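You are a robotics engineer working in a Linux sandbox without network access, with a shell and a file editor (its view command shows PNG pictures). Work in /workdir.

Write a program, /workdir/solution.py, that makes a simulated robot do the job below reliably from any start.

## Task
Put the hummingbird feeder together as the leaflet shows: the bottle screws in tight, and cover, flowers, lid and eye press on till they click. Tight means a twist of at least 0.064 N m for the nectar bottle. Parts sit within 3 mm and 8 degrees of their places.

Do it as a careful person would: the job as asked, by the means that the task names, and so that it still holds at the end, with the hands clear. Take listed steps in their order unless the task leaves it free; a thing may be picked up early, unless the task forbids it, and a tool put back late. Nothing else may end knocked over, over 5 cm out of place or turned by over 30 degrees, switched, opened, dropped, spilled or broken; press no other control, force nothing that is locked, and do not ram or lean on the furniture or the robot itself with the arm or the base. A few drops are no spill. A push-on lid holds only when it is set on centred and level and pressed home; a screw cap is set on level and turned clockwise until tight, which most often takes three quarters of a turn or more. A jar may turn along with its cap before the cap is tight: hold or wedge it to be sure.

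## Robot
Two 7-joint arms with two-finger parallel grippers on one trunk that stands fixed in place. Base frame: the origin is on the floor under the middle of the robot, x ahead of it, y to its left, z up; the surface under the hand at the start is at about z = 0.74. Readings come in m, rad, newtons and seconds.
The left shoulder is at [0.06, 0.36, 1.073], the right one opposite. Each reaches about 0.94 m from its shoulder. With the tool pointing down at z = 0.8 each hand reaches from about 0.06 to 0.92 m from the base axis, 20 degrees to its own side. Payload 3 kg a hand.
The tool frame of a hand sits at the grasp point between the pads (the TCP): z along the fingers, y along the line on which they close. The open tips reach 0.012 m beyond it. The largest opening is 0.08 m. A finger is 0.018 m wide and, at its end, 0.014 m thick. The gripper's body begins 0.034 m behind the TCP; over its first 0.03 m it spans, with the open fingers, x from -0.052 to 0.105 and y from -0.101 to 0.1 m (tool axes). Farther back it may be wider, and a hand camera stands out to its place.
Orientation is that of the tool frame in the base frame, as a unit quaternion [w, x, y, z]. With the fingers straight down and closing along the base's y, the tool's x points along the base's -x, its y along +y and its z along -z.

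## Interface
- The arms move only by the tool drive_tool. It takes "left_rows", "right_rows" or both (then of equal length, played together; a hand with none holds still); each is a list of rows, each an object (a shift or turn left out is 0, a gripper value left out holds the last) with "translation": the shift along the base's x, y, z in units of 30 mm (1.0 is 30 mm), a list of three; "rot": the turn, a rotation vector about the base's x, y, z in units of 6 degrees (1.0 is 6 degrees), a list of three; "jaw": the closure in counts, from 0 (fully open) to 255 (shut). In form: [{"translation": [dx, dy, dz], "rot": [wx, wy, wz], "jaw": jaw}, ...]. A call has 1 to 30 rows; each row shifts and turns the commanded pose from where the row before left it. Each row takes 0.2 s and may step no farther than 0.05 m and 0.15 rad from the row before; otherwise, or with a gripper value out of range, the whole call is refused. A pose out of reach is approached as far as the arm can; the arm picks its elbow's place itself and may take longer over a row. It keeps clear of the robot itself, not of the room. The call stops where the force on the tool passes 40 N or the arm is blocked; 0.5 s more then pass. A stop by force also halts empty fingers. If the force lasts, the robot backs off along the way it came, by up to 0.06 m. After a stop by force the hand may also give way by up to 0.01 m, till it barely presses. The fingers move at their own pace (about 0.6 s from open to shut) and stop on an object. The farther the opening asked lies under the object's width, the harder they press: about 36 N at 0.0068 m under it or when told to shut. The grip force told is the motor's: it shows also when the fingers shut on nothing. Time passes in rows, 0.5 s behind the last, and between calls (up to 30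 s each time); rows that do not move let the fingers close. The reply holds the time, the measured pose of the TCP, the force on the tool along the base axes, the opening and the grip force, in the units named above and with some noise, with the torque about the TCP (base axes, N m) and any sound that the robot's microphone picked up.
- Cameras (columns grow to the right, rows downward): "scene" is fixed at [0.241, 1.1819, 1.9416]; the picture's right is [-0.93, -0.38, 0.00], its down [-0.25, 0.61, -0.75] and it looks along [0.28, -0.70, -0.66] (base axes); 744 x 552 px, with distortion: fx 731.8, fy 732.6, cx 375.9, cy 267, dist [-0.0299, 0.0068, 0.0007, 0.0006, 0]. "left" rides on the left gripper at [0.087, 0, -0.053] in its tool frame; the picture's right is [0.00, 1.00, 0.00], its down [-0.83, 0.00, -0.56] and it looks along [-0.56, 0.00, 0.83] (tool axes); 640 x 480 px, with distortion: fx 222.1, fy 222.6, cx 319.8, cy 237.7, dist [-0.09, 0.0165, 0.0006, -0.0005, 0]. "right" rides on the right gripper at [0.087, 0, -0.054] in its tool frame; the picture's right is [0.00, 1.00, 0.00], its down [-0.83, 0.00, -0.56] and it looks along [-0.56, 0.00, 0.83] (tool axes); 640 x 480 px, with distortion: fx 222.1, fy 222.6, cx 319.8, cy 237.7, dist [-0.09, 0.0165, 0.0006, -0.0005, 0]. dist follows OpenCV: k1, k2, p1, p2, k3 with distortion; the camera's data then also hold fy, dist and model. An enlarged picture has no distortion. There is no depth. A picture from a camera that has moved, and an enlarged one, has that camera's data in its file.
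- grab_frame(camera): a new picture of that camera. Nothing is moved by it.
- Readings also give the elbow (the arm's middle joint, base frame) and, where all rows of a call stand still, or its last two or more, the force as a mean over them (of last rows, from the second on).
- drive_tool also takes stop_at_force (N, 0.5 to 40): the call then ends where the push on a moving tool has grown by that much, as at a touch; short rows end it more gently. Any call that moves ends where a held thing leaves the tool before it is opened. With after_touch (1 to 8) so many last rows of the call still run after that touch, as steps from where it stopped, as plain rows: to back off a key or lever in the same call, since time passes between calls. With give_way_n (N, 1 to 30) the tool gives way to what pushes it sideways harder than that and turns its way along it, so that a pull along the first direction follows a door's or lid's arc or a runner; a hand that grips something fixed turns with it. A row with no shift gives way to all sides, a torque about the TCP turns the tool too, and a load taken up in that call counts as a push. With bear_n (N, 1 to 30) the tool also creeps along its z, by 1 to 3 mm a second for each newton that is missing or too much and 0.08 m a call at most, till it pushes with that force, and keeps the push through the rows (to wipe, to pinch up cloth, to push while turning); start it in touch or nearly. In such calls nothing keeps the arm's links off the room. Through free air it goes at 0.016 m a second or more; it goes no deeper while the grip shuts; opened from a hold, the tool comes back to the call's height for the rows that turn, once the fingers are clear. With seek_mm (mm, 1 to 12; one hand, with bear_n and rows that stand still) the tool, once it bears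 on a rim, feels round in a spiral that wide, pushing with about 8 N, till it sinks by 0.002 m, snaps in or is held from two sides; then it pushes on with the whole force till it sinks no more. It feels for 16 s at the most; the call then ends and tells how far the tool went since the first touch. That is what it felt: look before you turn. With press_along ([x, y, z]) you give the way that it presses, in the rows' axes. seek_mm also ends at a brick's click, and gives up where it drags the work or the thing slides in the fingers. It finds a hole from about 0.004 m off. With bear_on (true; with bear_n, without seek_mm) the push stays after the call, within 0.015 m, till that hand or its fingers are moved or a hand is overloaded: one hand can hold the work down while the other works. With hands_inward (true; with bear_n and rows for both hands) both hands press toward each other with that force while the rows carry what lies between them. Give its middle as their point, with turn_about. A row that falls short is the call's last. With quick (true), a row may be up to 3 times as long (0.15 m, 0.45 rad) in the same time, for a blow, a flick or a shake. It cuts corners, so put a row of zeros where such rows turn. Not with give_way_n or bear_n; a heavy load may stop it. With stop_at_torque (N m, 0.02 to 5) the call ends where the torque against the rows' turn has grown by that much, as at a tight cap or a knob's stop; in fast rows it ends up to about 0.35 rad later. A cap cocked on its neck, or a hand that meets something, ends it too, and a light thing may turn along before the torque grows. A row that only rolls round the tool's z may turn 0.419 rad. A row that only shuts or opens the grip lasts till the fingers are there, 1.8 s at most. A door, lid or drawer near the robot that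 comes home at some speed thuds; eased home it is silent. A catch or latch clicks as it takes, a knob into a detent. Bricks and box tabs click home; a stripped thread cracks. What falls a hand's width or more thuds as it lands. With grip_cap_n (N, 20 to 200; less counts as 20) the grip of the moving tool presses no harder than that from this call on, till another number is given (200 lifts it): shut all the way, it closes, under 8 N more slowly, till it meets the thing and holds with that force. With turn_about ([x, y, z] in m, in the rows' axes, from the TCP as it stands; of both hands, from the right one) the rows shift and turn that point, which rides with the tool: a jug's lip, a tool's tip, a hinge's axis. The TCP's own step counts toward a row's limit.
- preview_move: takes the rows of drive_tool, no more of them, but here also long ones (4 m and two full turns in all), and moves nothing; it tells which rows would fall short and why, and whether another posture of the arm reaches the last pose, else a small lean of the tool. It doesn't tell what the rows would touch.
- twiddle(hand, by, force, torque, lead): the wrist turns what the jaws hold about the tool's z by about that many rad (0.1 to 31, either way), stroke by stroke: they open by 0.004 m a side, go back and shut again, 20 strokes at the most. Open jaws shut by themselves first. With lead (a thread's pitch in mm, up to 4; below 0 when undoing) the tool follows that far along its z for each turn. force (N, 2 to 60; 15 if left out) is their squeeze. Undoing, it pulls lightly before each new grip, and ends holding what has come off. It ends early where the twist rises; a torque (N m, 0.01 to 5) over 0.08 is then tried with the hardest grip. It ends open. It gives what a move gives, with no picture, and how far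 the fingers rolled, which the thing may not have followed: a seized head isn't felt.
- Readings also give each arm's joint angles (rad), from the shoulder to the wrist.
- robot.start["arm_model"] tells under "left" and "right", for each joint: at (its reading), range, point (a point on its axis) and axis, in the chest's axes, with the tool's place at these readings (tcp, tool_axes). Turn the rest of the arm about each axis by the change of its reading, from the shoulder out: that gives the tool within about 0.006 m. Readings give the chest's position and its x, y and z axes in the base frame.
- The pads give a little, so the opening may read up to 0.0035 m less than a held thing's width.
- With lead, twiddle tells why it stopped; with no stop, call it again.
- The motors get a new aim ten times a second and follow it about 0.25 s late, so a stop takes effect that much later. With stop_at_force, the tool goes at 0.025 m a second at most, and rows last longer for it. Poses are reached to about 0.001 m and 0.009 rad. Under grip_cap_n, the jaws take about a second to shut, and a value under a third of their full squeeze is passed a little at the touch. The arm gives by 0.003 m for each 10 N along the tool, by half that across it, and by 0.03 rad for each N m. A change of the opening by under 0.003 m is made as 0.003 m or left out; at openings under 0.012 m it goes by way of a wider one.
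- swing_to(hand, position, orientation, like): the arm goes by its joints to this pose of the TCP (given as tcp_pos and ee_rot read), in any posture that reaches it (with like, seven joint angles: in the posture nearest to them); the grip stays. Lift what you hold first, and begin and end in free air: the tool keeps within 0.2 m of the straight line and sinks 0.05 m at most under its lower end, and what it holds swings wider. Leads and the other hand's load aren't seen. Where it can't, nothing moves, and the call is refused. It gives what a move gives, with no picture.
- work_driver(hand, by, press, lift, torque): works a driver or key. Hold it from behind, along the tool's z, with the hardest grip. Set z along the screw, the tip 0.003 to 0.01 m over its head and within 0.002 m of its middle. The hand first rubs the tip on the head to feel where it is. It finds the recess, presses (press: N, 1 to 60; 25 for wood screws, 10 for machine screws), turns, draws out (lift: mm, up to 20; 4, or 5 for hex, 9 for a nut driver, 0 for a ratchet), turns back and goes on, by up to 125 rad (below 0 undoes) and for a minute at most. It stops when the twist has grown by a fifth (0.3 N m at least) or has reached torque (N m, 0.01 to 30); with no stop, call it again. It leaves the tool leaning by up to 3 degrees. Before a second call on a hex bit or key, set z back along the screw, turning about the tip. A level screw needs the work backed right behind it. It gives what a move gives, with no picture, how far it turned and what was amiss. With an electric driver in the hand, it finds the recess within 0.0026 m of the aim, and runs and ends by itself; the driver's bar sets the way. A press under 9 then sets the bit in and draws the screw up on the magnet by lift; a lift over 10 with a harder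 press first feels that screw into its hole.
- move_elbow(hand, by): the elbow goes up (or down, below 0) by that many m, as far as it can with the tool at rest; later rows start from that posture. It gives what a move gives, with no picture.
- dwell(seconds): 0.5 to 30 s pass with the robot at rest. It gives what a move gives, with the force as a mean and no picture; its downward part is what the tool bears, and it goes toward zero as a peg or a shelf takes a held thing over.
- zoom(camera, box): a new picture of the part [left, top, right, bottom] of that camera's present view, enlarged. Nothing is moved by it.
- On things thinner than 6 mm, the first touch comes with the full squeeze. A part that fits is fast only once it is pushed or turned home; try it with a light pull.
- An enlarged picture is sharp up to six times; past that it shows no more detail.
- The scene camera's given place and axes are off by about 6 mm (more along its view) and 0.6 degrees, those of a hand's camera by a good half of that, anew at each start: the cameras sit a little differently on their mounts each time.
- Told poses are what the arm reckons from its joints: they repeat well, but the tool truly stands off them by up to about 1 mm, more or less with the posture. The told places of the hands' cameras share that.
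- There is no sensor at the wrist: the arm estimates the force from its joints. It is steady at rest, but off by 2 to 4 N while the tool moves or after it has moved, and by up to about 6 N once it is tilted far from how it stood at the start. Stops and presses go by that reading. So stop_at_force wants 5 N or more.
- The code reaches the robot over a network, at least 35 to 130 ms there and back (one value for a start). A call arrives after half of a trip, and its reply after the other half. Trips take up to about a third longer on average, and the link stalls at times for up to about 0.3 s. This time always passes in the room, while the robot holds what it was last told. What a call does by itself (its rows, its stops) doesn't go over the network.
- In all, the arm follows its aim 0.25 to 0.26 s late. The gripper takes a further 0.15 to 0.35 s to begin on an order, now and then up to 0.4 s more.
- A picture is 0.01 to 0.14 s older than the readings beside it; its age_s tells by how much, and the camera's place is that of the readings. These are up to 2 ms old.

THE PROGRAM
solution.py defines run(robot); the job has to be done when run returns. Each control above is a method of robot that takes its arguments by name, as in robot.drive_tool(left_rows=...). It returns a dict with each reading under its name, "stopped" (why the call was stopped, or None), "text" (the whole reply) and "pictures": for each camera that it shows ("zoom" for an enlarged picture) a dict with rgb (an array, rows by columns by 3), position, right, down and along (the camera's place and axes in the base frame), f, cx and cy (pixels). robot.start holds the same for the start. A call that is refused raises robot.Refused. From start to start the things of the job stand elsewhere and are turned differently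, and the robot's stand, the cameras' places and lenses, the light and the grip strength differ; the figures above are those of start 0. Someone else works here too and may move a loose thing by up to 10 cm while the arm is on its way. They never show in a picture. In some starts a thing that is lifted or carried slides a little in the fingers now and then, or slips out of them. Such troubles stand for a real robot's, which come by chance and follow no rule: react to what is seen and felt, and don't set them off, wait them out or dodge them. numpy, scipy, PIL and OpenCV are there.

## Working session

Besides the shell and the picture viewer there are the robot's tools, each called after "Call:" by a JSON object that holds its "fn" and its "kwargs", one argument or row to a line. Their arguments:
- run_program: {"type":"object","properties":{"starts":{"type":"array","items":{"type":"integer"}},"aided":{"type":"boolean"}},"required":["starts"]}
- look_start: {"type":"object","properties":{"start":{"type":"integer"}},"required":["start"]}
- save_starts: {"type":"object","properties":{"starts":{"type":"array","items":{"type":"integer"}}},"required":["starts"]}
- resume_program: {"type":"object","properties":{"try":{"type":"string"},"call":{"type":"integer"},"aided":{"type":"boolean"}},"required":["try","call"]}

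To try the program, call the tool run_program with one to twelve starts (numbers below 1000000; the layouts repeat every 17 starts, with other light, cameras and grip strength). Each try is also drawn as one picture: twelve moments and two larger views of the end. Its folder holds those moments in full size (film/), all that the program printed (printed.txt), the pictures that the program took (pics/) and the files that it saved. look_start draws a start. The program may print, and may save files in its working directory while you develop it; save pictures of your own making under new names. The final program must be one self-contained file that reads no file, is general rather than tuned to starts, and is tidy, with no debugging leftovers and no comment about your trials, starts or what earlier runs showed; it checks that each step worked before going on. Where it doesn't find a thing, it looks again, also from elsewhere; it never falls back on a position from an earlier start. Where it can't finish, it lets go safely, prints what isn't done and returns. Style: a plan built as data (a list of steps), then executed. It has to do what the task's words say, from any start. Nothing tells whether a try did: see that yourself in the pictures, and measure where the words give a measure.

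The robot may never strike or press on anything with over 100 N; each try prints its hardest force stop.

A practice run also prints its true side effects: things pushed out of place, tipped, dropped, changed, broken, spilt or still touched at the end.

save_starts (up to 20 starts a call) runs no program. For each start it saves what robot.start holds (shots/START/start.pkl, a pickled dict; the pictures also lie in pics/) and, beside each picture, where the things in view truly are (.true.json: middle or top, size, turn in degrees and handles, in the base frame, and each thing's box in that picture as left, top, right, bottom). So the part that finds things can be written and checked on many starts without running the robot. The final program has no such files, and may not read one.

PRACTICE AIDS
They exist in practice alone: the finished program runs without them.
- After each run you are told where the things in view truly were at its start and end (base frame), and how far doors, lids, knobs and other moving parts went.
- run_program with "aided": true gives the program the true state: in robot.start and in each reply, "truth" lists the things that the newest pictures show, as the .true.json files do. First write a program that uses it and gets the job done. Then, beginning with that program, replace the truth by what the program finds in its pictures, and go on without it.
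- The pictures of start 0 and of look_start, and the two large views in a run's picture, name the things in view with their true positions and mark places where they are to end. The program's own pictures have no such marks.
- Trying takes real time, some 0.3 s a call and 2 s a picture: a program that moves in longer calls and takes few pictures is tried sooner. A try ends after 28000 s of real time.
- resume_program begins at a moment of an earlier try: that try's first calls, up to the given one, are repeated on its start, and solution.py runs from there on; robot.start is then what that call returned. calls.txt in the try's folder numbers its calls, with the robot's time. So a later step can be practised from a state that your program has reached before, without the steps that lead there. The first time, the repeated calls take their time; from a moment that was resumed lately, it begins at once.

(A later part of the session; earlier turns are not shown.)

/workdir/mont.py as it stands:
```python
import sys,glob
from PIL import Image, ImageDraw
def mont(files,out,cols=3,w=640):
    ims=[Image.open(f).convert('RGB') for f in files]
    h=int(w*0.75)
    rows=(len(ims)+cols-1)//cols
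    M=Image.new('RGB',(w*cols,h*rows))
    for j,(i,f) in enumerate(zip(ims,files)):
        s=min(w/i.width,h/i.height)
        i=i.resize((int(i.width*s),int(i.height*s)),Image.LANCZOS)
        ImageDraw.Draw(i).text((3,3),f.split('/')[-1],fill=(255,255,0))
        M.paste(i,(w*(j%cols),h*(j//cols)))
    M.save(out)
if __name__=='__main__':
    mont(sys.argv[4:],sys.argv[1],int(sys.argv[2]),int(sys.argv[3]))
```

View /workdir/runs/025_start34/film.png

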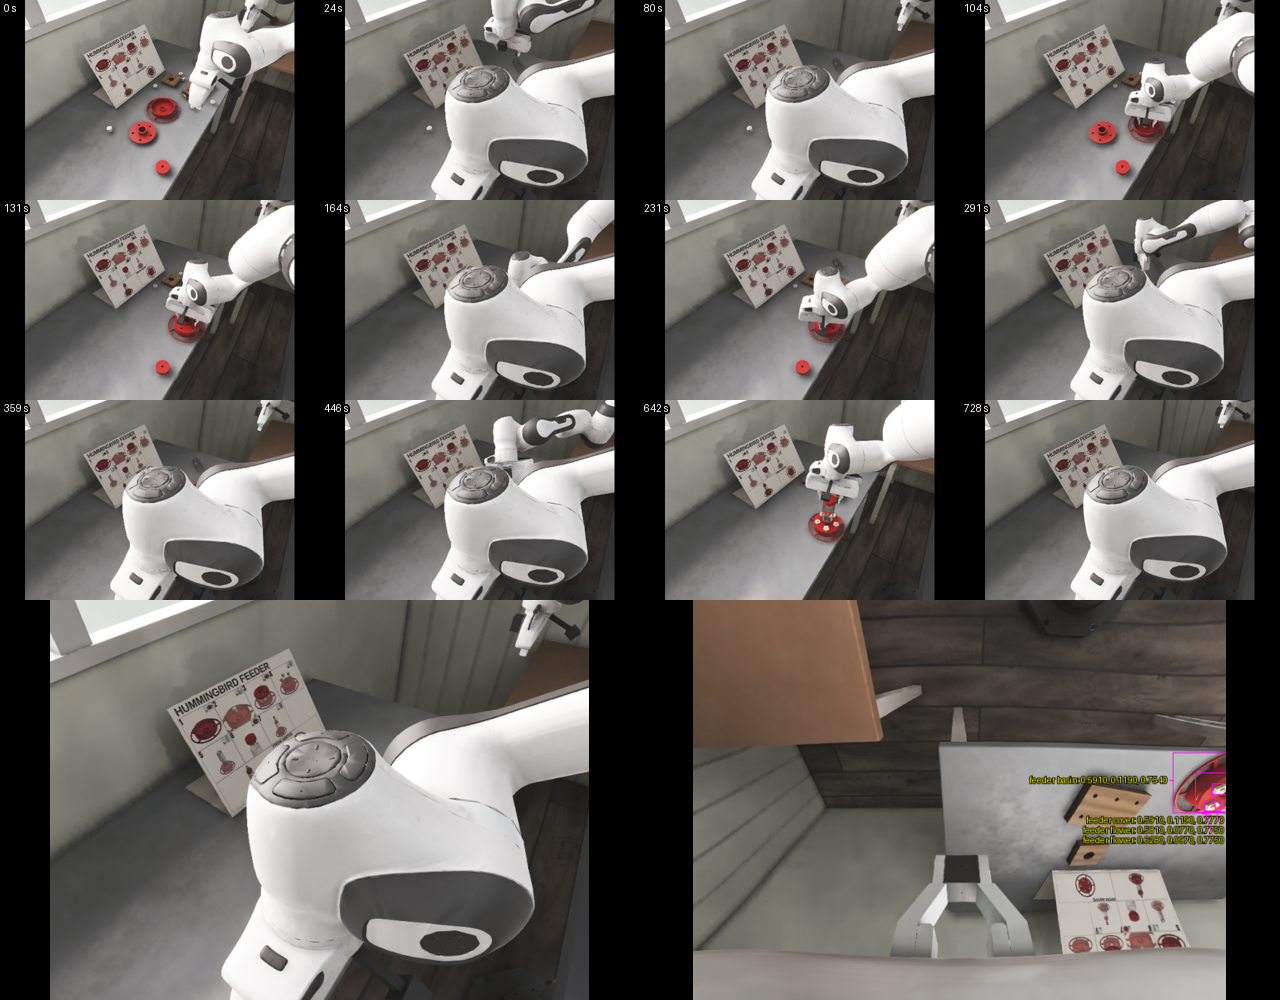

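```bash
cd /workdir; grep -n "found" runs/025_start48/log.txt | cut -c1-700; python mont.py /tmp/a.png 4 400 runs/025_start48/o00{7,9}.jpg runs/025_start48/o0{11,13,15,17,19}.jpg runs/025_start39/o061.jpg
```

```text
4:[  35.3]   found [('leafle', '(0.969 0.010)', 0, 0.88), ('basin', '(0.688 -0.024)', 0, 0.8), ('cover', '(0.788 0.311)', 0, 0.83), ('long b', '(0.671 -0.254)', 0, 0.62), ('square', '(0.820 -0.225)', 0, 0.8), ('lid', '(0.654 0.287)', 0, 0.91), ('hangin', '(0.773 -0.350)', 101, 0.71), ('bottle', '(0.861 -0.034)', 90, 0.61), ('float ', '(0.771 0.190)', 0, 0.97), ('flower', '(0.566 -0.408)', 0, 0.91), ('flower', '(0.594 0.112)', 0, 0.91), ('flower', '(0.707 -0.393)', 0, 0.9), ('flower', '(0.551 -0.127)', 0, 0.89), ('flower', '(0.587 -0.204)', 0, 0.88)]
22:[ 130.2]   found [('leafle', '(0.968 0.008)', 0, 0.88), ('basin', '(0.655 -0.028)', 0, 0.8), ('cover', '(0.788 0.312)', 0, 0.8), ('long b', '(0.670 -0.255)', 0, 0.62), ('square', '(0.821 -0.225)', 0, 0.82), ('lid', '(0.653 0.288)', 0, 0.9), ('hangin', '(0.773 -0.350)', 101, 0.61), ('bottle', '(0.860 -0.033)', 90, 0.57), ('flower', '(0.566 -0.408)', 0, 0.93), ('flower', '(0.594 0.112)', 0, 0.92), ('flower', '(0.551 -0.127)', 0, 0.9), ('flower', '(0.587 -0.204)', 0, 0.89), ('flower', '(0.707 -0.393)', 0, 0.87), ('float ', '(0.749 0.184)', 90, 0.84)]
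27:[ 199.6]   found [('leafle', '(0.968 0.008)', 0, 0.83), ('basin', '(0.656 -0.028)', 0, 0.8), ('cover', '(0.788 0.312)', 0, 0.83), ('long b', '(0.670 -0.254)', 0, 0.66), ('square', '(0.820 -0.225)', 0, 0.81), ('lid', '(0.653 0.288)', 0, 0.87), ('hangin', '(0.773 -0.350)', 100, 0.65), ('bottle', '(0.861 -0.034)', 90, 0.69), ('flower', '(0.594 0.112)', 0, 0.95), ('flower', '(0.587 -0.204)', 0, 0.92), ('flower', '(0.566 -0.408)', 0, 0.91), ('flower', '(0.707 -0.393)', 0, 0.85), ('float ', '(0.829 0.151)', 90, 0.83), ('flower', '(0.551 -0.127)', 0, 0.83)]
36:[ 275.5]   found [('leafle', '(0.969 0.010)', 0, 0.88), ('basin', '(0.656 -0.028)', 0, 0.8), ('cover', '(0.788 0.311)', 0, 0.84), ('long b', '(0.671 -0.255)', 0, 0.62), ('square', '(0.820 -0.225)', 0, 0.81), ('lid', '(0.654 0.287)', 0, 0.9), ('hangin', '(0.773 -0.350)', 101, 0.7), ('bottle', '(0.861 -0.034)', 90, 0.62), ('flower', '(0.566 -0.408)', 0, 0.91), ('flower', '(0.707 -0.393)', 0, 0.9), ('flower', '(0.587 -0.204)', 0, 0.87), ('flower', '(0.551 -0.127)', 0, 0.87), ('flower', '(0.594 0.112)', 0, 0.86), ('float ', '(0.810 0.170)', 90, 0.8)]
```

View /tmp/a.png

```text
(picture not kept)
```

```bash
cd /workdir/dev; cat p3_view.py
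```

```text
# ---------------------------------------------------------------- pictures

def hand_blocks(gap):
    """The hand in its tool frame, as maps from the unit cube to each of its blocks."""
    def block(x, y, z, lean=0.0):
        size = np.diag([x[1] - x[0], y[1] - y[0], z[1] - z[0]]).astype(float)
        size[1, 2] = lean
        return frame(size * MM, np.array([x[0], y[0], z[0]]) * MM)

    half = gap / MM / 2
    finger = [block((-9, 9), (half, half + 14), (-7.5, 12)),
              block((-10, 10), (half + 16, half + 27), (-25, -7.5), lean=-10.5),
              block((-10.5, 10.5), (half + 10, half + 27), (-34, -25))]
    body = [block((-21, 21), (-102, 102), (-60, -34)), block((-29, 29), (-102, 102), (-112, -60)),
            block((-52, -29), (-17, 17), (-79, -41)), block((74, 110), (-15, 15), (-81, -46))]
    return np.array(finger + [np.diag([1.0, -1, 1, 1]) @ b for b in finger] + body)


def behind_blocks(points, eye, blocks):
    into = inverse(blocks)
    start, ray = apply(into, points), apply(into, eye[None]) - apply(into, points)
    ray[np.abs(ray) < 1e-9] = 1e-9
    a, b = (0.02 - start) / ray, (0.98 - start) / ray
    enter, leave = np.minimum(a, b).max(-1), np.maximum(a, b).min(-1)
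    return ((enter < leave) & (leave > 0) & (enter < 1)).any(0)


class View:
    """A picture with the pose of its camera; `blocks` are the parts of the hand that it may show."""

    def __init__(self, picture, pose, blocks=None):
        self.rgb, self.pose, self.blocks = picture["rgb"], pose, blocks
        self.focal = np.array([picture["f"], picture.get("fy", picture["f"])])
        self.centre = np.array([picture["cx"], picture["cy"]]) - 0.5
        self.dist = np.asarray(picture.get("dist", np.zeros(5)), float)
        self.size = np.array(self.rgb.shape[1::-1])
        self.eye = pose[:3, 3]
        self.cache = {}

    def project(self, points):
        local = (points - self.eye) @ self.pose[:3, :3]
        plane = local[..., :2] / np.maximum(local[..., 2:], 1e-4)
        if self.dist.any():
            square = np.minimum(dot(plane, plane), 6.0)[..., None]
            plane = plane * (1 + self.dist[0] * square + self.dist[1] * square ** 2)
        return plane * self.focal + self.centre

    def shows(self, points, border=3):
        pixels = self.project(points)
        inside = ((pixels > border) & (pixels < self.size - 1 - border)).all(-1)
        if self.blocks is not None and inside.any():
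            inside[inside] = ~behind_blocks(points[inside], self.eye, self.blocks)
        return inside

    def free_of(self, things):
        """A mask of the pixels that show neither the hand nor one of the things."""
        mask = np.ones(self.rgb.shape[:2], np.float32)
        corners = apply(self.blocks, grid(*[(0.0, 1.0)] * 3))
        for points in [*corners, *(thing.points for thing in things)]:
            ahead = points[(points - self.eye) @ self.pose[:3, 2] > 0.01]
            if len(ahead):
                cv2.fillConvexPoly(mask, cv2.convexHull(self.project(ahead).astype(np.int32)), 0)
        return cv2.erode(mask, np.ones((9, 9)))

    def scale(self, point):
        """Pixels per metre at a point."""
        return self.focal[0] / max((point - self.eye) @ self.pose[:3, 2], 1e-3)

    def smooth(self, blur):
        if blur not in self.cache:
            self.cache[blur] = cv2.GaussianBlur(self.rgb.astype(np.float32), (0, 0), blur)
        return self.cache[blur]

    def tint(self):
        """How much redder than green each pixel is, which sets the clear bottle off from the table."""
        if "tint" not in self.cache:
            tones = np.log(self.smooth(2.0) + 8)
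            self.cache["tint"] = tones[..., 0] - tones[..., 1]
        return self.cache["tint"]

    def edges(self, reach):
        """Edge strength times (cos, sin) of twice the edge's direction, spread over `reach` pixels."""
        key = ("edges", max(1, round(reach)))
        if key not in self.cache:
            tones = 100 * np.log(self.smooth(1.2) + 40)
            gx, gy = (cv2.Sobel(tones, cv2.CV_32F, *order) / 8 for order in ((1, 0), (0, 1)))
            power = dot(gx, gx) + dot(gy, gy)
            field_ = np.stack([dot(gx, gx) - dot(gy, gy), 2 * dot(gx, gy)], -1) / (power + 3.0 ** 2)[..., None]
            self.cache[key] = cv2.GaussianBlur(field_, (0, 0), key[1]) * np.hypot(1, key[1] / 2)
        return self.cache[key]


def sample(image, pixels):
    pixels = pixels.astype(np.float32)
    return cv2.remap(image, pixels[..., 0], pixels[..., 1], cv2.INTER_LINEAR, borderMode=cv2.BORDER_REPLICATE)


def trace(shape, pose, view, most, others=()):
    """The visible outline: indices, points, pixels, unit normals in the picture and weights."""
    index, silhouette = shape.outline(spot(inverse(pose), view.eye), most)
    points = apply(pose, shape.points[index])
    seen = view.shows(points)
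    seen[seen] = unhidden(points[seen], view.eye, others)
    index, points = index[seen], points[seen]
    pixels = view.project(points)
    along = unit(view.project(points + 1e-4 * shape.tangents[index] @ pose[:3, :3].T) - pixels)
    return index, points, pixels, along[:, ::-1] * [-1, 1], np.where(silhouette[seen], 1.0, 0.5)


def find_edges(view, pixels, normals, reach):
    """Along each normal, the offset of the best edge within `reach` pixels and how sure it is."""
    steps = np.arange(-np.ceil(reach) - 2, np.ceil(reach) + 2.1, 0.5)
    colours = sample(view.smooth(0.9), pixels[:, None] + steps[:, None] * normals[:, None])
    tones = 100 * colours / (colours.mean(1, keepdims=True) + 40)
    slope, steps = norm(tones[:, 2:] - tones[:, :-2]), steps[2:-2]
    before, here, after = slope[:, :-2], slope[:, 1:-1], slope[:, 2:]
    sure = np.where((here >= before) & (here > after), here ** 2 / (here ** 2 + 4.0 ** 2), 0)
    best = (sure * np.exp(-0.5 * (steps / reach) ** 2)).argmax(1)
    before, here, after, sure = (a[np.arange(len(best)), best] for a in (before, here, after, sure))
    return steps[best] + 0.25 * (before - after) / np.minimum(before - 2 * here + after, -1e-6), sure


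@dataclass
class Match:
    """A shape fitted to pictures; `support` is the share of its outline that lies on edges."""
    pose: np.ndarray
    support: float
    seen: int = 0


def refine(shape, pose, views, slack, reaches=(1.5, 1.0, 0.6, 0.4, 0.3), axes=EYE3, others=(), most=320):
    """Pull a shape's outline onto the edges of the views.

    `slack` is how far it may shift (mm) along and turn (degrees) about the `axes`; `reaches` is how
    far, in mm, edges are looked for in each round.
    """
    stiff = np.diag(1 / (np.array(slack, float) * np.repeat([MM, DEG], 3)) ** 2)
    first, moved = pose, np.zeros(6)
    pivot = spot(first, shape.middle)
    for reach in reaches:
        rows, misses, weights, widths = [], [], [], []
        for view in views:
            _, points, pixels, normals, weight = trace(shape, pose, view, most, others)
            if len(points) < 6:
                continue
            width = max(reach * MM * view.scale(points.mean(0)), 2.0)
            miss, sure = find_edges(view, pixels, normals, width)
            pull = np.stack([dot(view.project(points + 1e-4 * axis) - pixels, normals) for axis in EYE3], 1) / 1e-4
            arm = points - spot(pose, shape.middle)
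            rows.append(np.hstack([pull @ axes, np.cross(arm, pull) @ axes]))
            misses.append(miss), weights.append(weight * sure), widths.append(np.full(len(miss), width / 3))
        if not rows:
            return Match(first, 0.0)
        rows, misses, weights, widths = map(np.concatenate, (rows, misses, weights, widths))
        step = np.zeros(6)
        for narrowing in (2.0, 1.4, 1.0, 1.0):
            trust = 0.3 * weights / ((widths * narrowing) ** 2 + (misses - rows @ step) ** 2)
            step = np.linalg.solve((rows.T * trust) @ rows + stiff, (rows.T * trust) @ misses - stiff @ moved)
        moved = moved + step
        spin = turn(axes @ moved[3:])
        pose = frame(spin @ first[:3, :3], spin @ (first[:3, 3] - pivot) + pivot + axes @ moved[:3])
    hits = total = seen = 0
    for view in views:
        _, points, pixels, normals, weight = trace(shape, pose, view, most, others)
        if len(points) >= 6:
            width = max(0.3 * MM * view.scale(points.mean(0)), 1.3)
            miss, sure = find_edges(view, pixels, normals, width)
            hits += weight @ (sure * np.exp(-0.5 * (miss / width) ** 4))
            total, seen = total + weight.sum(), seen + len(points)
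    return Match(pose, hits / max(total, 20), seen)


def scan(shape, poses, shifts, views, grain, others=(), keep=4):
    """The best few of the given poses, each moved by the shift that lays its outline best on edges."""
    found = []
    for pose in poses:
        score, total = np.zeros(len(shifts)), 0.0
        for view in views:
            _, points, pixels, normals, weight = trace(shape, pose, view, 130, others)
            if len(points) < 6:
                continue
            reach, moved = grain * view.scale(points[0]), view.project(points + shifts[:, None])
            doubled = np.stack([normals[:, 0] ** 2 - normals[:, 1] ** 2, 2 * normals[:, 0] * normals[:, 1]], 1)
            merit = np.minimum(dot(sample(view.edges(reach / 2), moved), doubled), 1)
            if shape.clear:
                out = normals * reach * np.sign(dot(normals, pixels - view.project(spot(pose, shape.middle))))[:, None]
                merit += np.clip((sample(view.tint(), moved - out) - sample(view.tint(), moved + out)) / 0.06, -1, 1)
            score += (merit * ((moved > 0) & (moved < view.size)).all(-1)) @ weight
            total += weight.sum()
        for _ in range(-(-keep // len(poses))):
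            best = score.argmax()
            found.append((score[best] / (total + 8), shifted(pose, shifts[best])))
            score[norm(shifts - shifts[best]) < 1.5 * grain] = -np.inf
    return [pose for _, pose in sorted(found, key=lambda pair: -pair[0])[:keep]]
```

```bash
cd /workdir/dev; cat p4_find.py; cat dv.py
```

```text
# ---------------------------------------------------------------- finding things

LIKELY, SURE = 0.45, 0.55  # shares of a thing's outline that have to lie on edges of the picture


@dataclass(eq=False)
class Thing:
    kind: Kind
    pose: np.ndarray
    support: float = 0.0

    @property
    def middle(self):
        return spot(self.pose, self.kind.shape.middle)

    @property
    def tilt(self):
        return angle_between(self.pose[:3, 2], UP)

    @property
    def points(self):
        return apply(self.pose, self.kind.shape.points)


class Relief:
    """The height of the things over each spot of the table, and the room that points have over it."""

    CELL = 1.5 * MM
    CORNER = np.array([0.3, -0.9])
    SIZE = np.array([660, 1200])
    MARGINS = np.array([0, 1.5, 3, 4.5, 6, 9, 12, 18, 27]) * MM

    def __init__(self, things):
        self.heights = np.zeros(self.SIZE, np.float32)
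        self.grown = {}
        for thing in things:
            skin = apply(thing.pose, thing.kind.shape.skin)
            np.maximum.at(self.heights, self.cells(skin), skin[:, 2].astype(np.float32))
        self.heights = cv2.morphologyEx(self.heights, cv2.MORPH_CLOSE, np.ones((2, 2)))

    def cells(self, points):
        index = np.clip(((points[..., :2] - self.CORNER) / self.CELL).astype(int), 0, self.SIZE - 1)
        return index[..., 0], index[..., 1]

    def height(self, points, margin=0.0):
        """The height of the highest thing within the margin of each point; 0 over the bare table."""
        cells = round(margin / self.CELL)
        if cells not in self.grown:
            disc = cv2.getStructuringElement(cv2.MORPH_ELLIPSE, (2 * cells + 1,) * 2)
            self.grown[cells] = cv2.dilate(self.heights, disc)
        return self.grown[cells][self.cells(points)]

    def room(self, points, most):
        """The distance, up to `most`, that each set of points (along the last axis but one) keeps from the things."""
        room = np.full(points.shape[:-1], most)
        close = np.nonzero(points[..., 2] < self.height(points, most) + most)
        for margin in self.MARGINS[self.MARGINS < most - 1e-6][::-1]:
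            room[close] = margin
            still = points[close][:, 2] < self.height(points[close], margin) + margin
            close = tuple(index[still] for index in close)
        room[close] = -MM
        return room.min(-1)


def resting(shape, rotation, place):
    """The pose with this rotation that has its middle over `place` and its lowest point at that height."""
    pose = frame(rotation, place - rotation @ shape.middle * [1, 1, 0])
    return shifted(pose, -UP * (shape.points @ rotation[2]).min())


def rest_poses(kind, place):
    """The ways in which a thing can lie at a place, close enough to each other for a fit to begin."""
    step = min(15, 6 * MM / kind.shape.radius / DEG)
    for tilt, spin in kind.rests:
        span = kind.period if tilt % 180 == 0 else 360
        for angle in np.linspace(0, span, max(1, round(span / step)), endpoint=False):
            yield resting(kind.shape, about(UP, angle * DEG) @ about((0, 1, 0), tilt * DEG) @ about(UP, spin * DEG),
                          place)


def spun(pose, period, step):
    """The pose turned about its own axis in steps through a period (degrees), half of it to either side."""
    count = period // (2 * step)
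    return pose @ frame(about(UP, np.arange(-count, count + 1) * step * DEG))


def turned_like(pose, other, period):
    """The pose turned about its own axis by the multiple of `period` degrees (0: any turn) nearest to the other."""
    angle = heading(pose[:3, :3].T @ other[:3, 0])
    return pose @ frame(about(UP, angle - wrap(angle, period * DEG) if period else angle))


def best_views(views, shape, place, most=3):
    """Of each viewpoint the picture that shows most of a thing, best first."""
    ring = place + min(shape.radius, 0.06) * level(np.arange(8) * np.pi / 4)
    worth = {view: view.shows(ring).mean() ** 3 * view.focal[0] / norm(view.eye - place) ** 2 for view in views}
    chosen = []
    for view in sorted(views, key=worth.get, reverse=True):
        if worth[view] > 0.15 * max(worth.values()) and all(norm(view.eye - v.eye) > 0.02 for v in chosen):
            chosen.append(view)
    return chosen[:most]


def miscoloured(thing, views, others):
    """Whether a white or golden thing looks red, or a flower's yellow centre is not where it should be."""
    votes = []
    for view in views if thing.kind.colour in ("white", "gold") else ():
        skin = apply(thing.pose, thing.kind.shape.skin[::4])
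        seen = view.shows(skin) & unhidden(skin, view.eye, others)
        if seen.mean() < 0.4:
            continue
        tones = np.log(sample(view.smooth(0.9), view.project(thing.middle + 0.85 * (skin[seen] - thing.middle))[None])[0] + 8)
        red, warm = -np.diff(tones).T
        facing = dot(unit(view.eye - thing.middle), thing.pose[:3, 2]) if thing.kind is FLOWER else -1
        if np.percentile(red, 30) > 0.7:
            votes.append(True)
        elif thing.kind.colour == "white" and abs(facing) > 0.4 and seen.mean() > 0.9:
            votes.append((np.percentile(warm, 97) - np.percentile(warm, 20) > 0.35) != (facing > 0))
    return bool(votes) and all(votes)


def locate(kind, poses, views, spread, others=(), rise=0.0, lean=0.5, sag=1.0):
    """Fit a thing that lies within `spread` of one of the poses, or up to `rise` above it.

    The middle one of the poses is the likeliest. It may also lean by about `lean` degrees and stand about `sag` mm higher or lower.
    """
    shape = kind.shape
    grain = np.clip(shape.radius / 14, 1.2 * MM, 5 * MM)
    steps = np.linspace(-spread, spread, 2 * round(spread / grain) + 1)
    shifts = grid(steps, steps, np.arange(0, rise + 1e-6, 1.5 * grain))
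    reaches = [max(grain / MM * share, 0.3) for share in (1.3, 0.9, 0.6, 0.35, 0.2)]
    fits = []
    for pose in [poses[len(poses) // 2], *scan(shape, poses, shifts, views, grain, others, keep=6)]:
        match = refine(shape, pose, views, (5, 5, sag, lean, lean, 10), reaches, others=others)
        here, expected = spot(match.pose, shape.middle), spot(pose, shape.middle)
        afloat = abs(here[2] - expected[2]) - 0.01 * norm(views[0].eye - here) - rise
        fits.append(Thing(kind, match.pose, match.support - 0.1 * max(afloat / MM, 0)))
        if miscoloured(fits[-1], views, others):
            fits[-1].support /= 2
    best = max(fits, key=lambda fit: fit.support)
    if miscoloured(best, views, others):
        return best
    if 20 * DEG < best.tilt < 170 * DEG:
        spins, slack, reaches = np.arange(0, 72 if kind is FLOWER else 1, 12), (2, 2, sag, 3, 3, 3), reaches[1:]
    else:
        spins, slack, reaches = [-8, -4, 4, 8] * bool(kind.period), (2, 2, sag / 3, lean / 3, lean / 3, 2), reaches[3:]
    for pose in [best.pose @ frame(about(UP, spin * DEG)) for spin in spins if best.support > 0.3]:
        match = refine(shape, pose, views, slack, reaches, others=others)
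        if match.support > best.support + 0.01:
            best = Thing(kind, match.pose, match.support)
    return best


class Overview:
    """Wide pictures of the table laid on one grid, to tell where its edges are and where things may be."""

    CELL = 2.5 * MM
    XS, YS = np.arange(0.42, 1.02, CELL), np.arange(-0.72, 0.72, CELL)

    def __init__(self, views):
        self.views = views
        tone, seen = self.blend(lambda view, pixels, free: np.log(sample(view.smooth(0.9), pixels)[..., 1] + 8), 0)
        tone = np.ma.masked_where(seen < 0.5, tone)
        rise = np.ma.median((np.roll(tone, -2, 0) - np.roll(tone, 2, 0))[:, np.abs(self.YS) < 0.35], 1)
        near = self.XS[np.where(self.XS < 0.65, rise.filled(0), 0)[2:].argmax() + 2]
        rows = (self.XS > near + 0.02) & (self.XS < near + 0.3)
        rise = np.ma.median((np.roll(tone, -2, 1) - np.roll(tone, 2, 1))[rows], 0).filled(0)
        sides = []
        for sign in (-1, 1):
            step = np.where((sign * self.YS > 0.3) & (sign * self.YS < 0.66), -sign * rise, 0)
            sides.append(self.YS[step.argmax()] if step.max() > 0.25 else sign * 0.64)
        self.low, self.high = np.array([near, sides[0]]), np.array([self.XS[-1], sides[1]])

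    def inset(self, points):
        """How far points lie inside the table's edges."""
        return np.minimum(points[..., :2] - self.low, self.high - points[..., :2]).min(-1)

    def points(self, height):
        return grid(self.XS, self.YS, [TABLE + height]).reshape(len(self.XS), len(self.YS), 3)

    def blend(self, cue, height, masked=()):
        points = self.points(height)
        total, count = np.zeros(points.shape[:2]), np.full(points.shape[:2], 1e-3)
        for view in self.views:
            pixels = view.project(points)
            inside = ((pixels > 0) & (pixels < view.size - 1)).all(-1)
            total += cue(view, pixels, inside) * inside * sample(view.free_of(masked), pixels)
            count += inside * sample(view.free_of(()), pixels)
        return total / count, count

    def likely_places(self, kind, known, relief):
        """Places whose colour stands out as this kind of thing would, best first."""
        size = 0.4 * min(kind.shape.radius, 0.075) / self.CELL
        points = self.points(0.016)
        inset = self.inset(points)
        covered = cv2.erode((relief.height(points) > 0).astype(np.uint8), np.ones((5, 5)))

        def cue(view, pixels, inside):
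            if kind.colour == "clear":
                return norm(sample(view.edges(2), pixels)) * (inset > 0.012)
            tones = sample(view.smooth(0.9), pixels) + 8
            bare = inside & (inset > 0.01)
            r, g, b = np.moveaxis(tones / np.median(tones[bare] if bare.any() else tones[0], axis=0), -1, 0)
            red, warm = (r - g) / (r + g), (g - b) / (g + b)
            if kind.colour == "white":
                grey = bare * (red < 0.03) * (warm < 0.03) * 1.0
                around = cv2.GaussianBlur(g * grey, (0, 0), 3 * size) / (cv2.GaussianBlur(grey, (0, 0), 3 * size) + 1e-6)
                bright = np.clip(np.log(g / (around + 0.01)), 0, 0.4) * (red < 0.1) * (inset > 0)
                return np.maximum(bright, 0.4 * grey * covered)
            return (inset > -0.01) * np.clip({"red": (red - 0.14) / 0.08, "gold": (warm - 0.16) / 0.1,
                                              "wood": (np.minimum(warm, red + 0.03) - 0.03) / 0.04 * (warm < 0.2)
                                              }[kind.colour], 0, 1)

        masked = [thing for thing in known if kind.colour == "clear" or thing.kind is LEAFLET]
        likeness = self.blend(cue, 0.016, masked)[0]
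        score = cv2.GaussianBlur(likeness, (0, 0), size) - 0.6 * cv2.GaussianBlur(likeness, (0, 0), 2 * size)
        peaks = (score >= cv2.dilate(score, np.ones((2 * round(size) + 1,) * 2))) & (score > 0.01) & (inset > -0.01)
        return points[peaks][np.argsort(-score[peaks])]


def clash(thing, others):
    """Whether a thing would take up room that another one has."""
    shape = thing.kind.shape
    inner = shape.middle + 0.7 * (shape.skin[::len(shape.skin) // 300] - shape.middle)
    return any(other.kind.shape.holds(apply(inverse(other.pose) @ thing.pose, inner)).mean() > 0.08
               for other in others if norm(other.middle - thing.middle) < shape.radius + other.kind.shape.radius)


def screens(things, place):
    """The (shape, pose) of the things that may hide something at this place."""
    return [(thing.kind.shape, thing.pose) for thing in things
            if thing.kind is not LEAFLET and norm(thing.middle - place) < thing.kind.shape.radius + 0.1]


def find_leaflet(views):
    shifts = grid(np.arange(-0.12, 0.121, 0.008), np.arange(-0.056, 0.057, 0.008), [0])
    matches = [refine(LEAFLET.shape, pose, views, (15, 15, 1, 0.2, 0.2, 5), (10, 7, 4, 2, 1))
               for y in np.arange(-0.4, 0.41, 0.1)
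               for pose in scan(LEAFLET.shape, frame(about(UP, np.arange(-24, 25, 4) * DEG), (0.98, y, TABLE)),
                                shifts, views, 8 * MM, keep=1)]
    best = max(matches, key=lambda match: match.support)
    return Thing(LEAFLET, best.pose, best.support)


def best_fits(fits, counts):
    """The best fits that lie apart from each other, of each kind no more than its count."""
    chosen = []
    for fit in sorted(fits, key=lambda fit: -fit.support):
        if sum(other.kind is fit.kind for other in chosen) < counts[fit.kind] and all(
                norm(other.middle - fit.middle) > fit.kind.shape.radius for other in chosen):
            chosen.append(fit)
    return chosen


def gather(kinds, overview, views, known, least, guesses=()):
    """The things of these kinds, all of one colour, that are not among the known ones.

    They are the best fits with the `least` support or more, of those on the table and the guesses.
    """
    missing = {kind: kind.count - sum(thing.kind is kind for thing in known) for kind in kinds}
    kinds = [kind for kind in kinds if missing[kind] > 0]
    if not kinds:
        return []
    relief, fits = Relief(known), [guess for guess in guesses if guess.support > least]
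    places = overview.likely_places(kinds[0], known, relief)[:10 + 2 * sum(missing.values())]
    floors = np.maximum(relief.height(places), TABLE)
    for index in np.argsort(floors > TABLE + 0.012, kind="stable"):
        chosen = best_fits(fits, missing)
        if len(chosen) == sum(missing.values()) and all(fit.support > SURE + 0.2 * (fit in guesses) for fit in chosen):
            break
        place = np.array([*places[index, :2], floors[index]])
        for kind in kinds:
            spread = (0.8 if kind.shape.clear else 0.45) * kind.shape.radius + 0.5 * (place[2] - TABLE)
            fit = locate(kind, list(rest_poses(kind, place)), best_views(views, kind.shape, place), spread,
                         screens(known, place), sag=0.3)
            if fit.support > least and overview.inset(fit.middle) > -0.005 and not clash(fit, known):
                fits.append(fit)
    return best_fits(fits, missing)
import sys,time,os
os.chdir('/workdir/dev')
for f in ('p1_geom','p2_parts','p3_view','p4_find','p5_plan','sdata'): exec(compile(open(f+'.py').read(),f+'.py','exec'))
TABLE=0.74
NAMES={'feeder basin':BASIN,'float valve':VALVE,'feeder cover':COVER,'feeder flower':FLOWER,'nectar bottle':BOTTLE,'bottle lid':LID,'hanging eye':EYE,'leaflet':LEAFLET}
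def tk(t): return NAMES.get(t['name']) or (LONG_BOARD if t['size'][0]>0.1 else SQUARE_BOARD)
def nearest(T,th):
    c=[(norm((np.array(t['centre'])-th.middle)[:2]),t) for t in T if tk(t) is th.kind]
    return min(c,key=lambda p:p[0])
KN={k.name:k for k in (BASIN,COVER,VALVE,FLOWER,BOTTLE,LID,EYE,LONG_BOARD,SQUARE_BOARD,LEAFLET)}
def crop(v,p,half,things=(),n=320,label='',others=()):
    c=v.project(np.array(p)); h=half*v.scale(np.array(p))
    M=np.array([[2*h/n,0,c[0]-h],[0,2*h/n,c[1]-h]])
    im=cv2.warpAffine(v.rgb,M,(n,n),flags=cv2.WARP_INVERSE_MAP|cv2.INTER_CUBIC)
    for th in things:
        px=trace(th.kind.shape,th.pose,v,260,others)[2]
        for u in (px-M[:,2])/M[0,0]: cv2.circle(im,(int(u[0]*16),int(u[1]*16)),10,(0,255,0),-1,cv2.LINE_AA,4)
    cv2.putText(im,label,(5,16),0,.5,(255,255,0),1); return im

def layout(L):
    K,lo,hi=pickle.load(open(f'/workdir/dev/known{L}.pkl','rb'))
    return [Thing(KN[n],p,su) for n,p,su in K],lo,hi
def pv(run,n):
    V=[]
    for d in pickle.load(open(glob.glob(f'/workdir/runs/{run}*/v{n:03d}.pkl')[0],'rb')):
        v=View(dict(rgb=cv2.imdecode(d['jpg'],1),f=d['focal'][0],fy=d['focal'][1],cx=d['centre'][0]+.5,cy=d['centre'][1]+.5),d['pose'],d['blocks']); v.fit=d['fit']; V.append(v)
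    return V
```

```bash
cd /workdir; ./lg 025_start44 30 66 200 | grep -v "locate.*n=[0-9][0-9]"; echo ...;  ./lg 025_start44 355 640 200 | grep -v "found"; echo; grep -h -B4 "left the tool" runs/02[1-5]*/log.txt | grep -E "take|hold|left the tool" | cut -c1-170
```

```text
[  33.2]   found [('leafle', '(0.966 -0.050)', 0, 0.89), ('basin', '(0.739 0.058)', 0, 0.8), ('cover', '(0.795 0.296)', 0, 0.77), ('long b', '(0.670 -0.240)', 0, 0.63), ('square', '(0.820 -0.225)', 0,
[  33.2] take basin at (0.739 0.058 0.754) tilt 0 right score 9.5 tilts (9 9) w=0.003 goal (0.675 0.035 0.740) 0
[  54.6]    #1 locate basin n=1 sup=0.71 d=(0.6 -0.2 -0.4) at=(0.7400 0.0581 0.7535) tilt=0.3 yaw=64
[  59.1]    feel short=0.5 (0.1 -0.5 0.0) F (1.4 1.0 -0.6)
[  60.2]    hold (-6.4 -58.5 22.0) gap 0.0034
[  61.4]    ! drive_tool right the held thing left the tool; the commanded p heard None p (0.6729 0.0315 0.8236) F (1.3 0.3 -3.3) gap 0.0
[  61.4] ## setback: the right arm was stopped on its way
[  64.8] survey
...
[ 358.7]    #36 locate flower n=1 sup=0.77 d=(-0.5 0.4 0.0) at=(0.5503 -0.3311 0.7520) tilt=0.0 yaw=-6
[ 358.7]    #37 locate flower n=58 sup=0.76 d=(11.5 0.4 -10.9) at=(0.5503 -0.3311 0.7520) tilt=0.1 yaw=-6
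[ 365.7]    feel short=0.7 (-0.2 0.3 0.6) F (1.0 0.7 -0.9)
[ 366.8]    hold (0.1 -0.0 27.7) gap 0.0227
[ 370.5]    #38 held sup=0.79 d=(0.6 -0.1 -0.5) rot=(0.2 -0.5 0.2)
[ 370.5]    #39 locate cover n=13 sup=0.72 d=(0.5 -0.6 0.5) at=(0.6763 0.0329 0.7770) tilt=0.3 yaw=92
[ 375.6]    feel short=1.3 (0.5 -0.2 1.2) F (0.7 0.2 0.8)
[ 381.5]    #40 locate cover n=13 sup=0.72 d=(0.3 0.0 0.5) at=(0.6765 0.0330 0.7771) tilt=0.2 yaw=92
[ 388.4]    feel short=1.3 (0.5 0.4 1.2) F (0.8 2.1 0.5)
[ 389.8]    ! drive_tool right  heard snap p (0.6528 -0.0022 0.7995) F (-1.7 0.5 8.1) gap 0.0
[ 390.6]    push 4N/1@0.4 8N/2@99.5 -1N/3@99.5 clicked True
[ 391.3]    #41 locate cover n=13 sup=0.76 d=(-0.3 -0.2 0.4) at=(0.6762 0.0328 0.7769) tilt=0.1 yaw=92
[ 391.3]    #42 locate flower n=9 sup=0.87 d=(-1.7 -1.2 -1.5) at=(0.6505 -0.0041 0.7739) tilt=0.3 yaw=-124
[ 391.3] ## setback: the flower does not sit in its place
[ 395.8] survey
[ 464.8] take flower at (0.676 0.077 0.786) tilt 0 left score 8.5 tilts (0 -0) w=0.023 goal (0.702 -0.001 0.764) 0
[ 469.2]    #43 locate flower n=1 sup=0.44 d=(-3.4 6.0 -0.7) at=(0.6721 0.0826 0.7859) tilt=0.2 yaw=18
[ 469.2]    #44 locate flower n=58 sup=0.57 d=(8.8 6.8 -12.4) at=(0.6724 0.0834 0.7850) tilt=0.3 yaw=9
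[ 469.2]    hold None gap 0.0798
[ 469.2] take flower at (0.672 0.083 0.785) tilt 0 left score 8.5 tilts (0 -0) w=0.023 goal (0.702 -0.001 0.764) 0
[ 474.0]    #45 locate flower n=1 sup=0.57 d=(0.4 0.4 -1.7) at=(0.6728 0.0838 0.7848) tilt=0.2 yaw=10
[ 474.0]    #46 locate flower n=58 sup=0.55 d=(12.4 0.3 -12.8) at=(0.6728 0.0837 0.7846) tilt=0.1 yaw=7
[ 480.1]    feel short=0.8 (0.1 -0.3 0.7) F (-1.2 0.7 -0.3)
[ 481.2] ## setback: the fingers did not get the flower
[ 484.1] survey
[ 512.5] take flower at (0.673 0.073 0.787) tilt 0 right score 8.5 tilts (-0 0) w=0.023 goal (0.702 -0.001 0.764) 0
[ 546.8]    #47 locate flower n=1 sup=0.43 d=(1.2 -5.8 -1.8) at=(0.6742 0.0668 0.7855) tilt=0.2 yaw=20
[ 546.8]    #48 locate flower n=58 sup=0.48 d=(14.0 -5.6 -13.0) at=(0.6749 0.0670 0.7852) tilt=0.1 yaw=28
[ 546.8]    hold None gap 0.08
[ 555.5] take flower at (0.675 0.067 0.785) tilt 0 left score 8.4 tilts (-0 -0) w=0.023 goal (0.702 -0.001 0.764) 0
[ 559.7]    #49 locate flower n=1 sup=0.28 d=(1.1 6.2 0.0) at=(0.6760 0.0733 0.7873) tilt=0.4 yaw=29
[ 559.7]    #50 locate flower n=58 sup=0.42 d=(1.5 0.3 -8.2) at=(0.6701 0.0748 0.7853) tilt=51.7 yaw=100
[ 559.7] ## setback: the flower is not where it was
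[ 564.0] survey
[ 605.8]    #51 locate cover n=13 sup=0.73 d=(0.7 0.3 0.6) at=(0.6762 0.0327 0.7772) tilt=0.2 yaw=92
[ 605.8]    #52 locate flower n=9 sup=0.87 d=(-0.4 0.4 -0.2) at=(0.6515 -0.0024 0.7754) tilt=0.4 yaw=-123
[ 605.8] ## done: press flower 3 into the cover
[ 605.8] take flower at (0.729 -0.376 0.752) tilt 0 right score 8.5 tilts (-0 -0) w=0.023 goal (0.702 -0.001 0.764) 0
[ 612.2]    #53 locate flower n=1 sup=0.79 d=(0.0 -0.3 -0.1) at=(0.7294 -0.3761 0.7519) tilt=0.2 yaw=25
[ 612.2]    #54 locate flower n=58 sup=0.79 d=(12.0 -0.3 -10.9) at=(0.7293 -0.3761 0.7520) tilt=0.1 yaw=26
[ 618.1]    feel short=0.4 (0.0 0.1 0.4) F (1.3 -0.2 -1.9)
[ 619.0]    hold (0.1 -0.0 27.3) gap 0.0227
[ 622.8]    #55 held sup=0.79 d=(0.2 -0.0 -0.3) rot=(-0.0 -0.3 -0.1)
[ 622.8]    #56 locate cover n=13 sup=0.73 d=(-0.0 0.2 0.1) at=(0.6761 0.0329 0.7767) tilt=0.2 yaw=92
[ 627.7]    ! drive_tool right the force on the tool changed by as much as w heard None p (0.7024 -0.0006 0.7999) F (0.1 1.2 -1.6) gap 0.0227
[ 629.8]    feel short=1.4 (0.0 0.4 1.3) F (-0.4 1.2 0.2)
[ 634.8]    #57 locate cover n=13 sup=0.69 d=(-0.2 0.4 0.6) at=(0.6757 0.0333 0.7772) tilt=0.3 yaw=92
[ 639.5]    feel short=1.1 (0.4 -0.4 1.0) F (1.7 0.1 1.6)

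[  57.0] take float valve at (0.771 0.190 0.752) tilt 0 left score 9.1 tilts (-0 0) w=0.0235 goal (0.688 -0.024 0.745) 0
[  74.0]    hold (-0.1 0.0 23.6) gap 0.022
[  76.3]    ! drive_tool left the held thing left the tool; the commanded p heard None p (0.7142 0.0468 0.8233) F (-0.9 -0.6 1.3) gap 0.0
[ 522.5]    hold (79.4 0.0 80.8) gap 0.0512
[ 523.9]    ! drive_tool right the held thing left the tool; the commanded p heard None p (0.5679 -0.0454 0.8642) F (-0.4 0.7 -1.7) gap 0.027
[ 132.4] take float valve at (0.689 0.202 0.752) tilt 0 left score 9.1 tilts (-0 0) w=0.0235 goal (0.687 -0.024 0.745) 0
[ 145.5]    hold (0.3 -0.0 23.7) gap 0.022
[ 147.5]    ! drive_tool left the held thing left the tool; the commanded p heard None p (0.6878 0.0795 0.8237) F (-0.1 0.7 1.0) gap 0.0
[  60.2]    hold (-6.4 -58.5 22.0) gap 0.0034
[  61.4]    ! drive_tool right the held thing left the tool; the commanded p heard None p (0.6729 0.0315 0.8236) F (1.3 0.3 -3.3) gap 0.0
[  92.7]    hold (-5.4 0.0 24.9) gap 0.0213
[  94.7]    ! drive_tool left the held thing left the tool; the commanded p heard None p (0.7114 0.0809 0.8254) F (1.0 0.7 1.4) gap 0.0
```

```bash
cd /workdir; ./lg 025_start34 425 730 200 | grep -v "found" | grep -v "bear 15"
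```

```text
[ 428.6]    #61 held sup=0.67 d=(0.1 0.8 -0.3) rot=(-0.3 0.2 0.2)
[ 428.6]    #62 locate cover n=13 sup=0.77 d=(1.7 -1.1 1.2) at=(0.5918 0.1210 0.7778) tilt=0.0 yaw=15
[ 432.7]    settle left (-0.8 -1.9 -0.4) 0.57
[ 433.7]    feel short=9.4 (-0.9 -1.6 9.2) F (-1.6 1.4 0.3)
[ 434.6]    #63 held sup=0.67 d=(0.0 0.0 -0.2) rot=(-0.1 0.4 -0.1)
[ 434.6]    #64 locate cover n=13 sup=0.79 d=(-0.2 0.1 0.9) at=(0.5916 0.1210 0.7775) tilt=0.1 yaw=15
[ 438.7]    settle left (-1.2 -1.4 0.6) 0.30
[ 440.1]    feel short=4.7 (0.1 -2.6 3.9) F (0.8 3.6 0.6)
[ 446.2] ## setback: the right arm was stopped on its way
[ 448.9] survey
[ 519.8]    #65 locate cover n=13 sup=0.79 d=(-0.1 -0.3 -0.1) at=(0.5902 0.1191 0.7764) tilt=0.1 yaw=87
[ 529.5]    feel short=0.5 (-0.3 0.3 -0.4) F (-1.4 0.7 -1.2)
[ 533.9]    #66 locate cover n=13 sup=0.73 d=(1.8 0.4 0.0) at=(0.5921 0.1194 0.7766) tilt=0.1 yaw=87
[ 537.2]    #67 locate cover n=13 sup=0.71 d=(-0.4 -0.3 -0.0) at=(0.5918 0.1191 0.7765) tilt=0.1 yaw=87
[ 540.5]    #68 locate cover n=13 sup=0.74 d=(-0.2 0.3 -0.1) at=(0.5916 0.1194 0.7764) tilt=0.0 yaw=87
[ 543.8]    #69 locate cover n=13 sup=0.72 d=(-0.2 0.4 -0.1) at=(0.5914 0.1198 0.7764) tilt=0.1 yaw=87
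[ 547.1]    #70 locate cover n=13 sup=0.70 d=(-0.2 0.5 0.0) at=(0.5911 0.1203 0.7766) tilt=0.0 yaw=87
[ 558.1]    #71 locate cover n=13 sup=0.71 d=(0.4 -0.8 -0.1) at=(0.5915 0.1196 0.7764) tilt=0.1 yaw=88
[ 561.3]    #72 locate cover n=13 sup=0.72 d=(-0.3 -0.1 -0.1) at=(0.5913 0.1194 0.7765) tilt=0.1 yaw=88
[ 564.6]    #73 locate cover n=13 sup=0.73 d=(-0.2 0.0 0.1) at=(0.5912 0.1195 0.7767) tilt=0.1 yaw=88
[ 567.8]    #74 locate cover n=13 sup=0.74 d=(-0.0 0.8 0.1) at=(0.5911 0.1203 0.7766) tilt=0.1 yaw=88
[ 571.0]    #75 locate cover n=13 sup=0.71 d=(0.2 0.2 0.0) at=(0.5914 0.1204 0.7766) tilt=0.1 yaw=88
[ 582.7]    #76 locate cover n=13 sup=0.71 d=(-0.2 -0.9 -0.0) at=(0.5912 0.1195 0.7765) tilt=0.1 yaw=88
[ 586.0]    #77 locate cover n=13 sup=0.72 d=(-0.2 -0.1 -0.1) at=(0.5911 0.1195 0.7764) tilt=0.1 yaw=88
[ 589.2]    #78 locate cover n=13 sup=0.72 d=(-0.3 0.4 0.0) at=(0.5908 0.1199 0.7766) tilt=0.1 yaw=88
[ 592.4]    #79 locate cover n=13 sup=0.71 d=(-0.2 0.5 0.0) at=(0.5906 0.1203 0.7766) tilt=0.0 yaw=88
[ 595.6]    #80 locate cover n=13 sup=0.70 d=(0.0 0.4 0.1) at=(0.5906 0.1208 0.7766) tilt=0.1 yaw=88
[ 609.5]    #81 locate cover n=13 sup=0.68 d=(2.7 -0.9 0.2) at=(0.5933 0.1199 0.7768) tilt=0.1 yaw=113
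[ 613.8]    #82 locate cover n=13 sup=0.73 d=(-1.9 -1.2 0.1) at=(0.5915 0.1187 0.7767) tilt=0.1 yaw=113
[ 613.8]    #83 locate bottle n=1 sup=0.71 d=(-0.1 -0.2 0.3) at=(0.5914 0.1186 0.8364) tilt=0.1 yaw=113
[ 613.8] ## done: screw the bottle in tight
[ 623.2] take lid at (0.570 0.353 0.751) tilt 0 left score 9.1 tilts (9 9) w=0.0536 goal (0.591 0.119 0.886) 0
[ 626.3]    #84 locate lid n=1 sup=0.87 d=(-0.1 -0.1 0.2) at=(0.5702 0.3529 0.7514) tilt=0.5 yaw=2
[ 626.3]    #85 locate lid n=32 sup=0.87 d=(-11.2 -0.1 -26.4) at=(0.5701 0.3529 0.7515) tilt=0.6 yaw=0
[ 632.7]    feel short=1.3 (0.3 -0.9 -0.9) F (0.7 -0.6 2.4)
[ 635.3]    hold (-6.2 -0.0 26.9) gap 0.052
[ 638.7]    #86 held sup=0.90 d=(-0.1 -0.1 -0.3) rot=(-0.2 -0.5 -0.2)
[ 638.7]    #87 locate bottle n=1 sup=0.72 d=(-0.6 0.7 0.6) at=(0.5909 0.1195 0.8365) tilt=0.0 yaw=113
[ 643.9]    feel short=1.4 (-0.3 -0.6 1.3) F (0.8 0.5 4.4)
[ 650.0]    #88 locate bottle n=1 sup=0.69 d=(-0.0 -0.2 0.7) at=(0.5909 0.1192 0.8366) tilt=0.1 yaw=113
[ 655.3]    feel short=1.7 (0.2 -0.2 1.6) F (2.0 -1.7 5.6)
[ 658.3]    ! drive_tool left  heard snap p (0.5913 0.1187 0.9213) F (1.0 0.2 22.9) gap 0.0205
[ 659.3]    push 12N/1@22.5 15N/2@22.4 19N/0@22.3 23N/1@21.3 3N/2@21.6 clicked True
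[ 660.1]    #89 locate bottle n=1 sup=0.68 d=(0.3 0.2 0.3) at=(0.5911 0.1194 0.8363) tilt=0.1 yaw=113
[ 660.1]    #90 locate lid n=1 sup=0.90 d=(0.2 0.5 0.2) at=(0.5913 0.1199 0.8978) tilt=0.3 yaw=112
[ 660.1] ## done: press the lid onto the bottle
[ 672.2]    #91 locate hanging eye n=1 sup=0.77 d=(-0.0 0.2 -0.6) at=(0.6812 -0.0508 0.7465) tilt=100.4 yaw=-22
[ 672.2]    #92 locate hanging eye n=29 sup=0.77 d=(-1.6 -6.5 -0.4) at=(0.6812 -0.0510 0.7468) tilt=100.7 yaw=-22
[ 679.7]    feel short=2.4 (0.9 -0.3 2.2) F (-0.3 1.1 1.5)
[ 683.6]    #93 locate hanging eye n=1 sup=0.83 d=(-5.5 -5.0 -0.6) at=(0.6774 -0.0194 0.7466) tilt=100.4 yaw=-25
[ 683.6]    #94 locate hanging eye n=29 sup=0.83 d=(-7.0 -11.3 -0.6) at=(0.6774 -0.0195 0.7466) tilt=100.5 yaw=-23
[ 683.6] take hanging eye at (0.677 -0.019 0.747) tilt 100 right score 6.0 tilts (19 -81) w=0.015 goal (0.591 0.119 0.902) 0
[ 689.8]    #95 locate hanging eye n=1 sup=0.87 d=(0.6 0.1 -0.4) at=(0.6780 -0.0193 0.7467) tilt=100.6 yaw=-24
[ 689.8]    #96 locate hanging eye n=29 sup=0.62 d=(-3.3 -11.4 -0.8) at=(0.6773 -0.0206 0.7466) tilt=100.2 yaw=-25
[ 694.4]    feel short=0.5 (-0.2 -0.5 0.0) F (-1.4 3.8 -0.9)
[ 695.6]    hold (17.7 0.0 11.4) gap 0.0135
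[ 700.4]    #97 held sup=0.70 d=(-0.0 -0.1 0.1) rot=(-0.2 0.1 0.4)
[ 700.4]    #98 locate lid n=1 sup=0.72 d=(0.3 -0.8 -0.3) at=(0.5915 0.1186 0.8970) tilt=0.2 yaw=113
[ 703.2]    settle left (-0.9 0.1 -0.5) 0.29
[ 704.6]    feel short=0.6 (-0.2 0.2 0.5) F (-0.4 1.6 1.5)
[ 713.7]    #99 locate lid n=1 sup=0.85 d=(-0.4 -0.0 0.3) at=(0.5911 0.1186 0.8976) tilt=0.1 yaw=114
[ 717.8]    feel short=1.6 (-0.0 0.5 1.6) F (-1.4 1.4 2.9)
[ 720.9]    ! drive_tool right  heard snap p (0.5911 0.1191 0.9634) F (-1.7 1.9 17.2) gap 0.0
[ 721.9]    push 6N/2@65.0 12N/1@64.5 14N/2@64.4 17N/3@63.4 2N/2@63.9 clicked True
[ 722.6]    #100 locate lid n=1 sup=0.90 d=(0.1 -0.0 0.0) at=(0.5912 0.1186 0.8973) tilt=0.2 yaw=115
[ 722.6]    #101 locate hanging eye n=21 sup=0.77 d=(0.1 -0.7 -0.0) at=(0.5912 0.1179 0.9241) tilt=0.2 yaw=134
[ 722.6] ## done: press the eye into the lid
```

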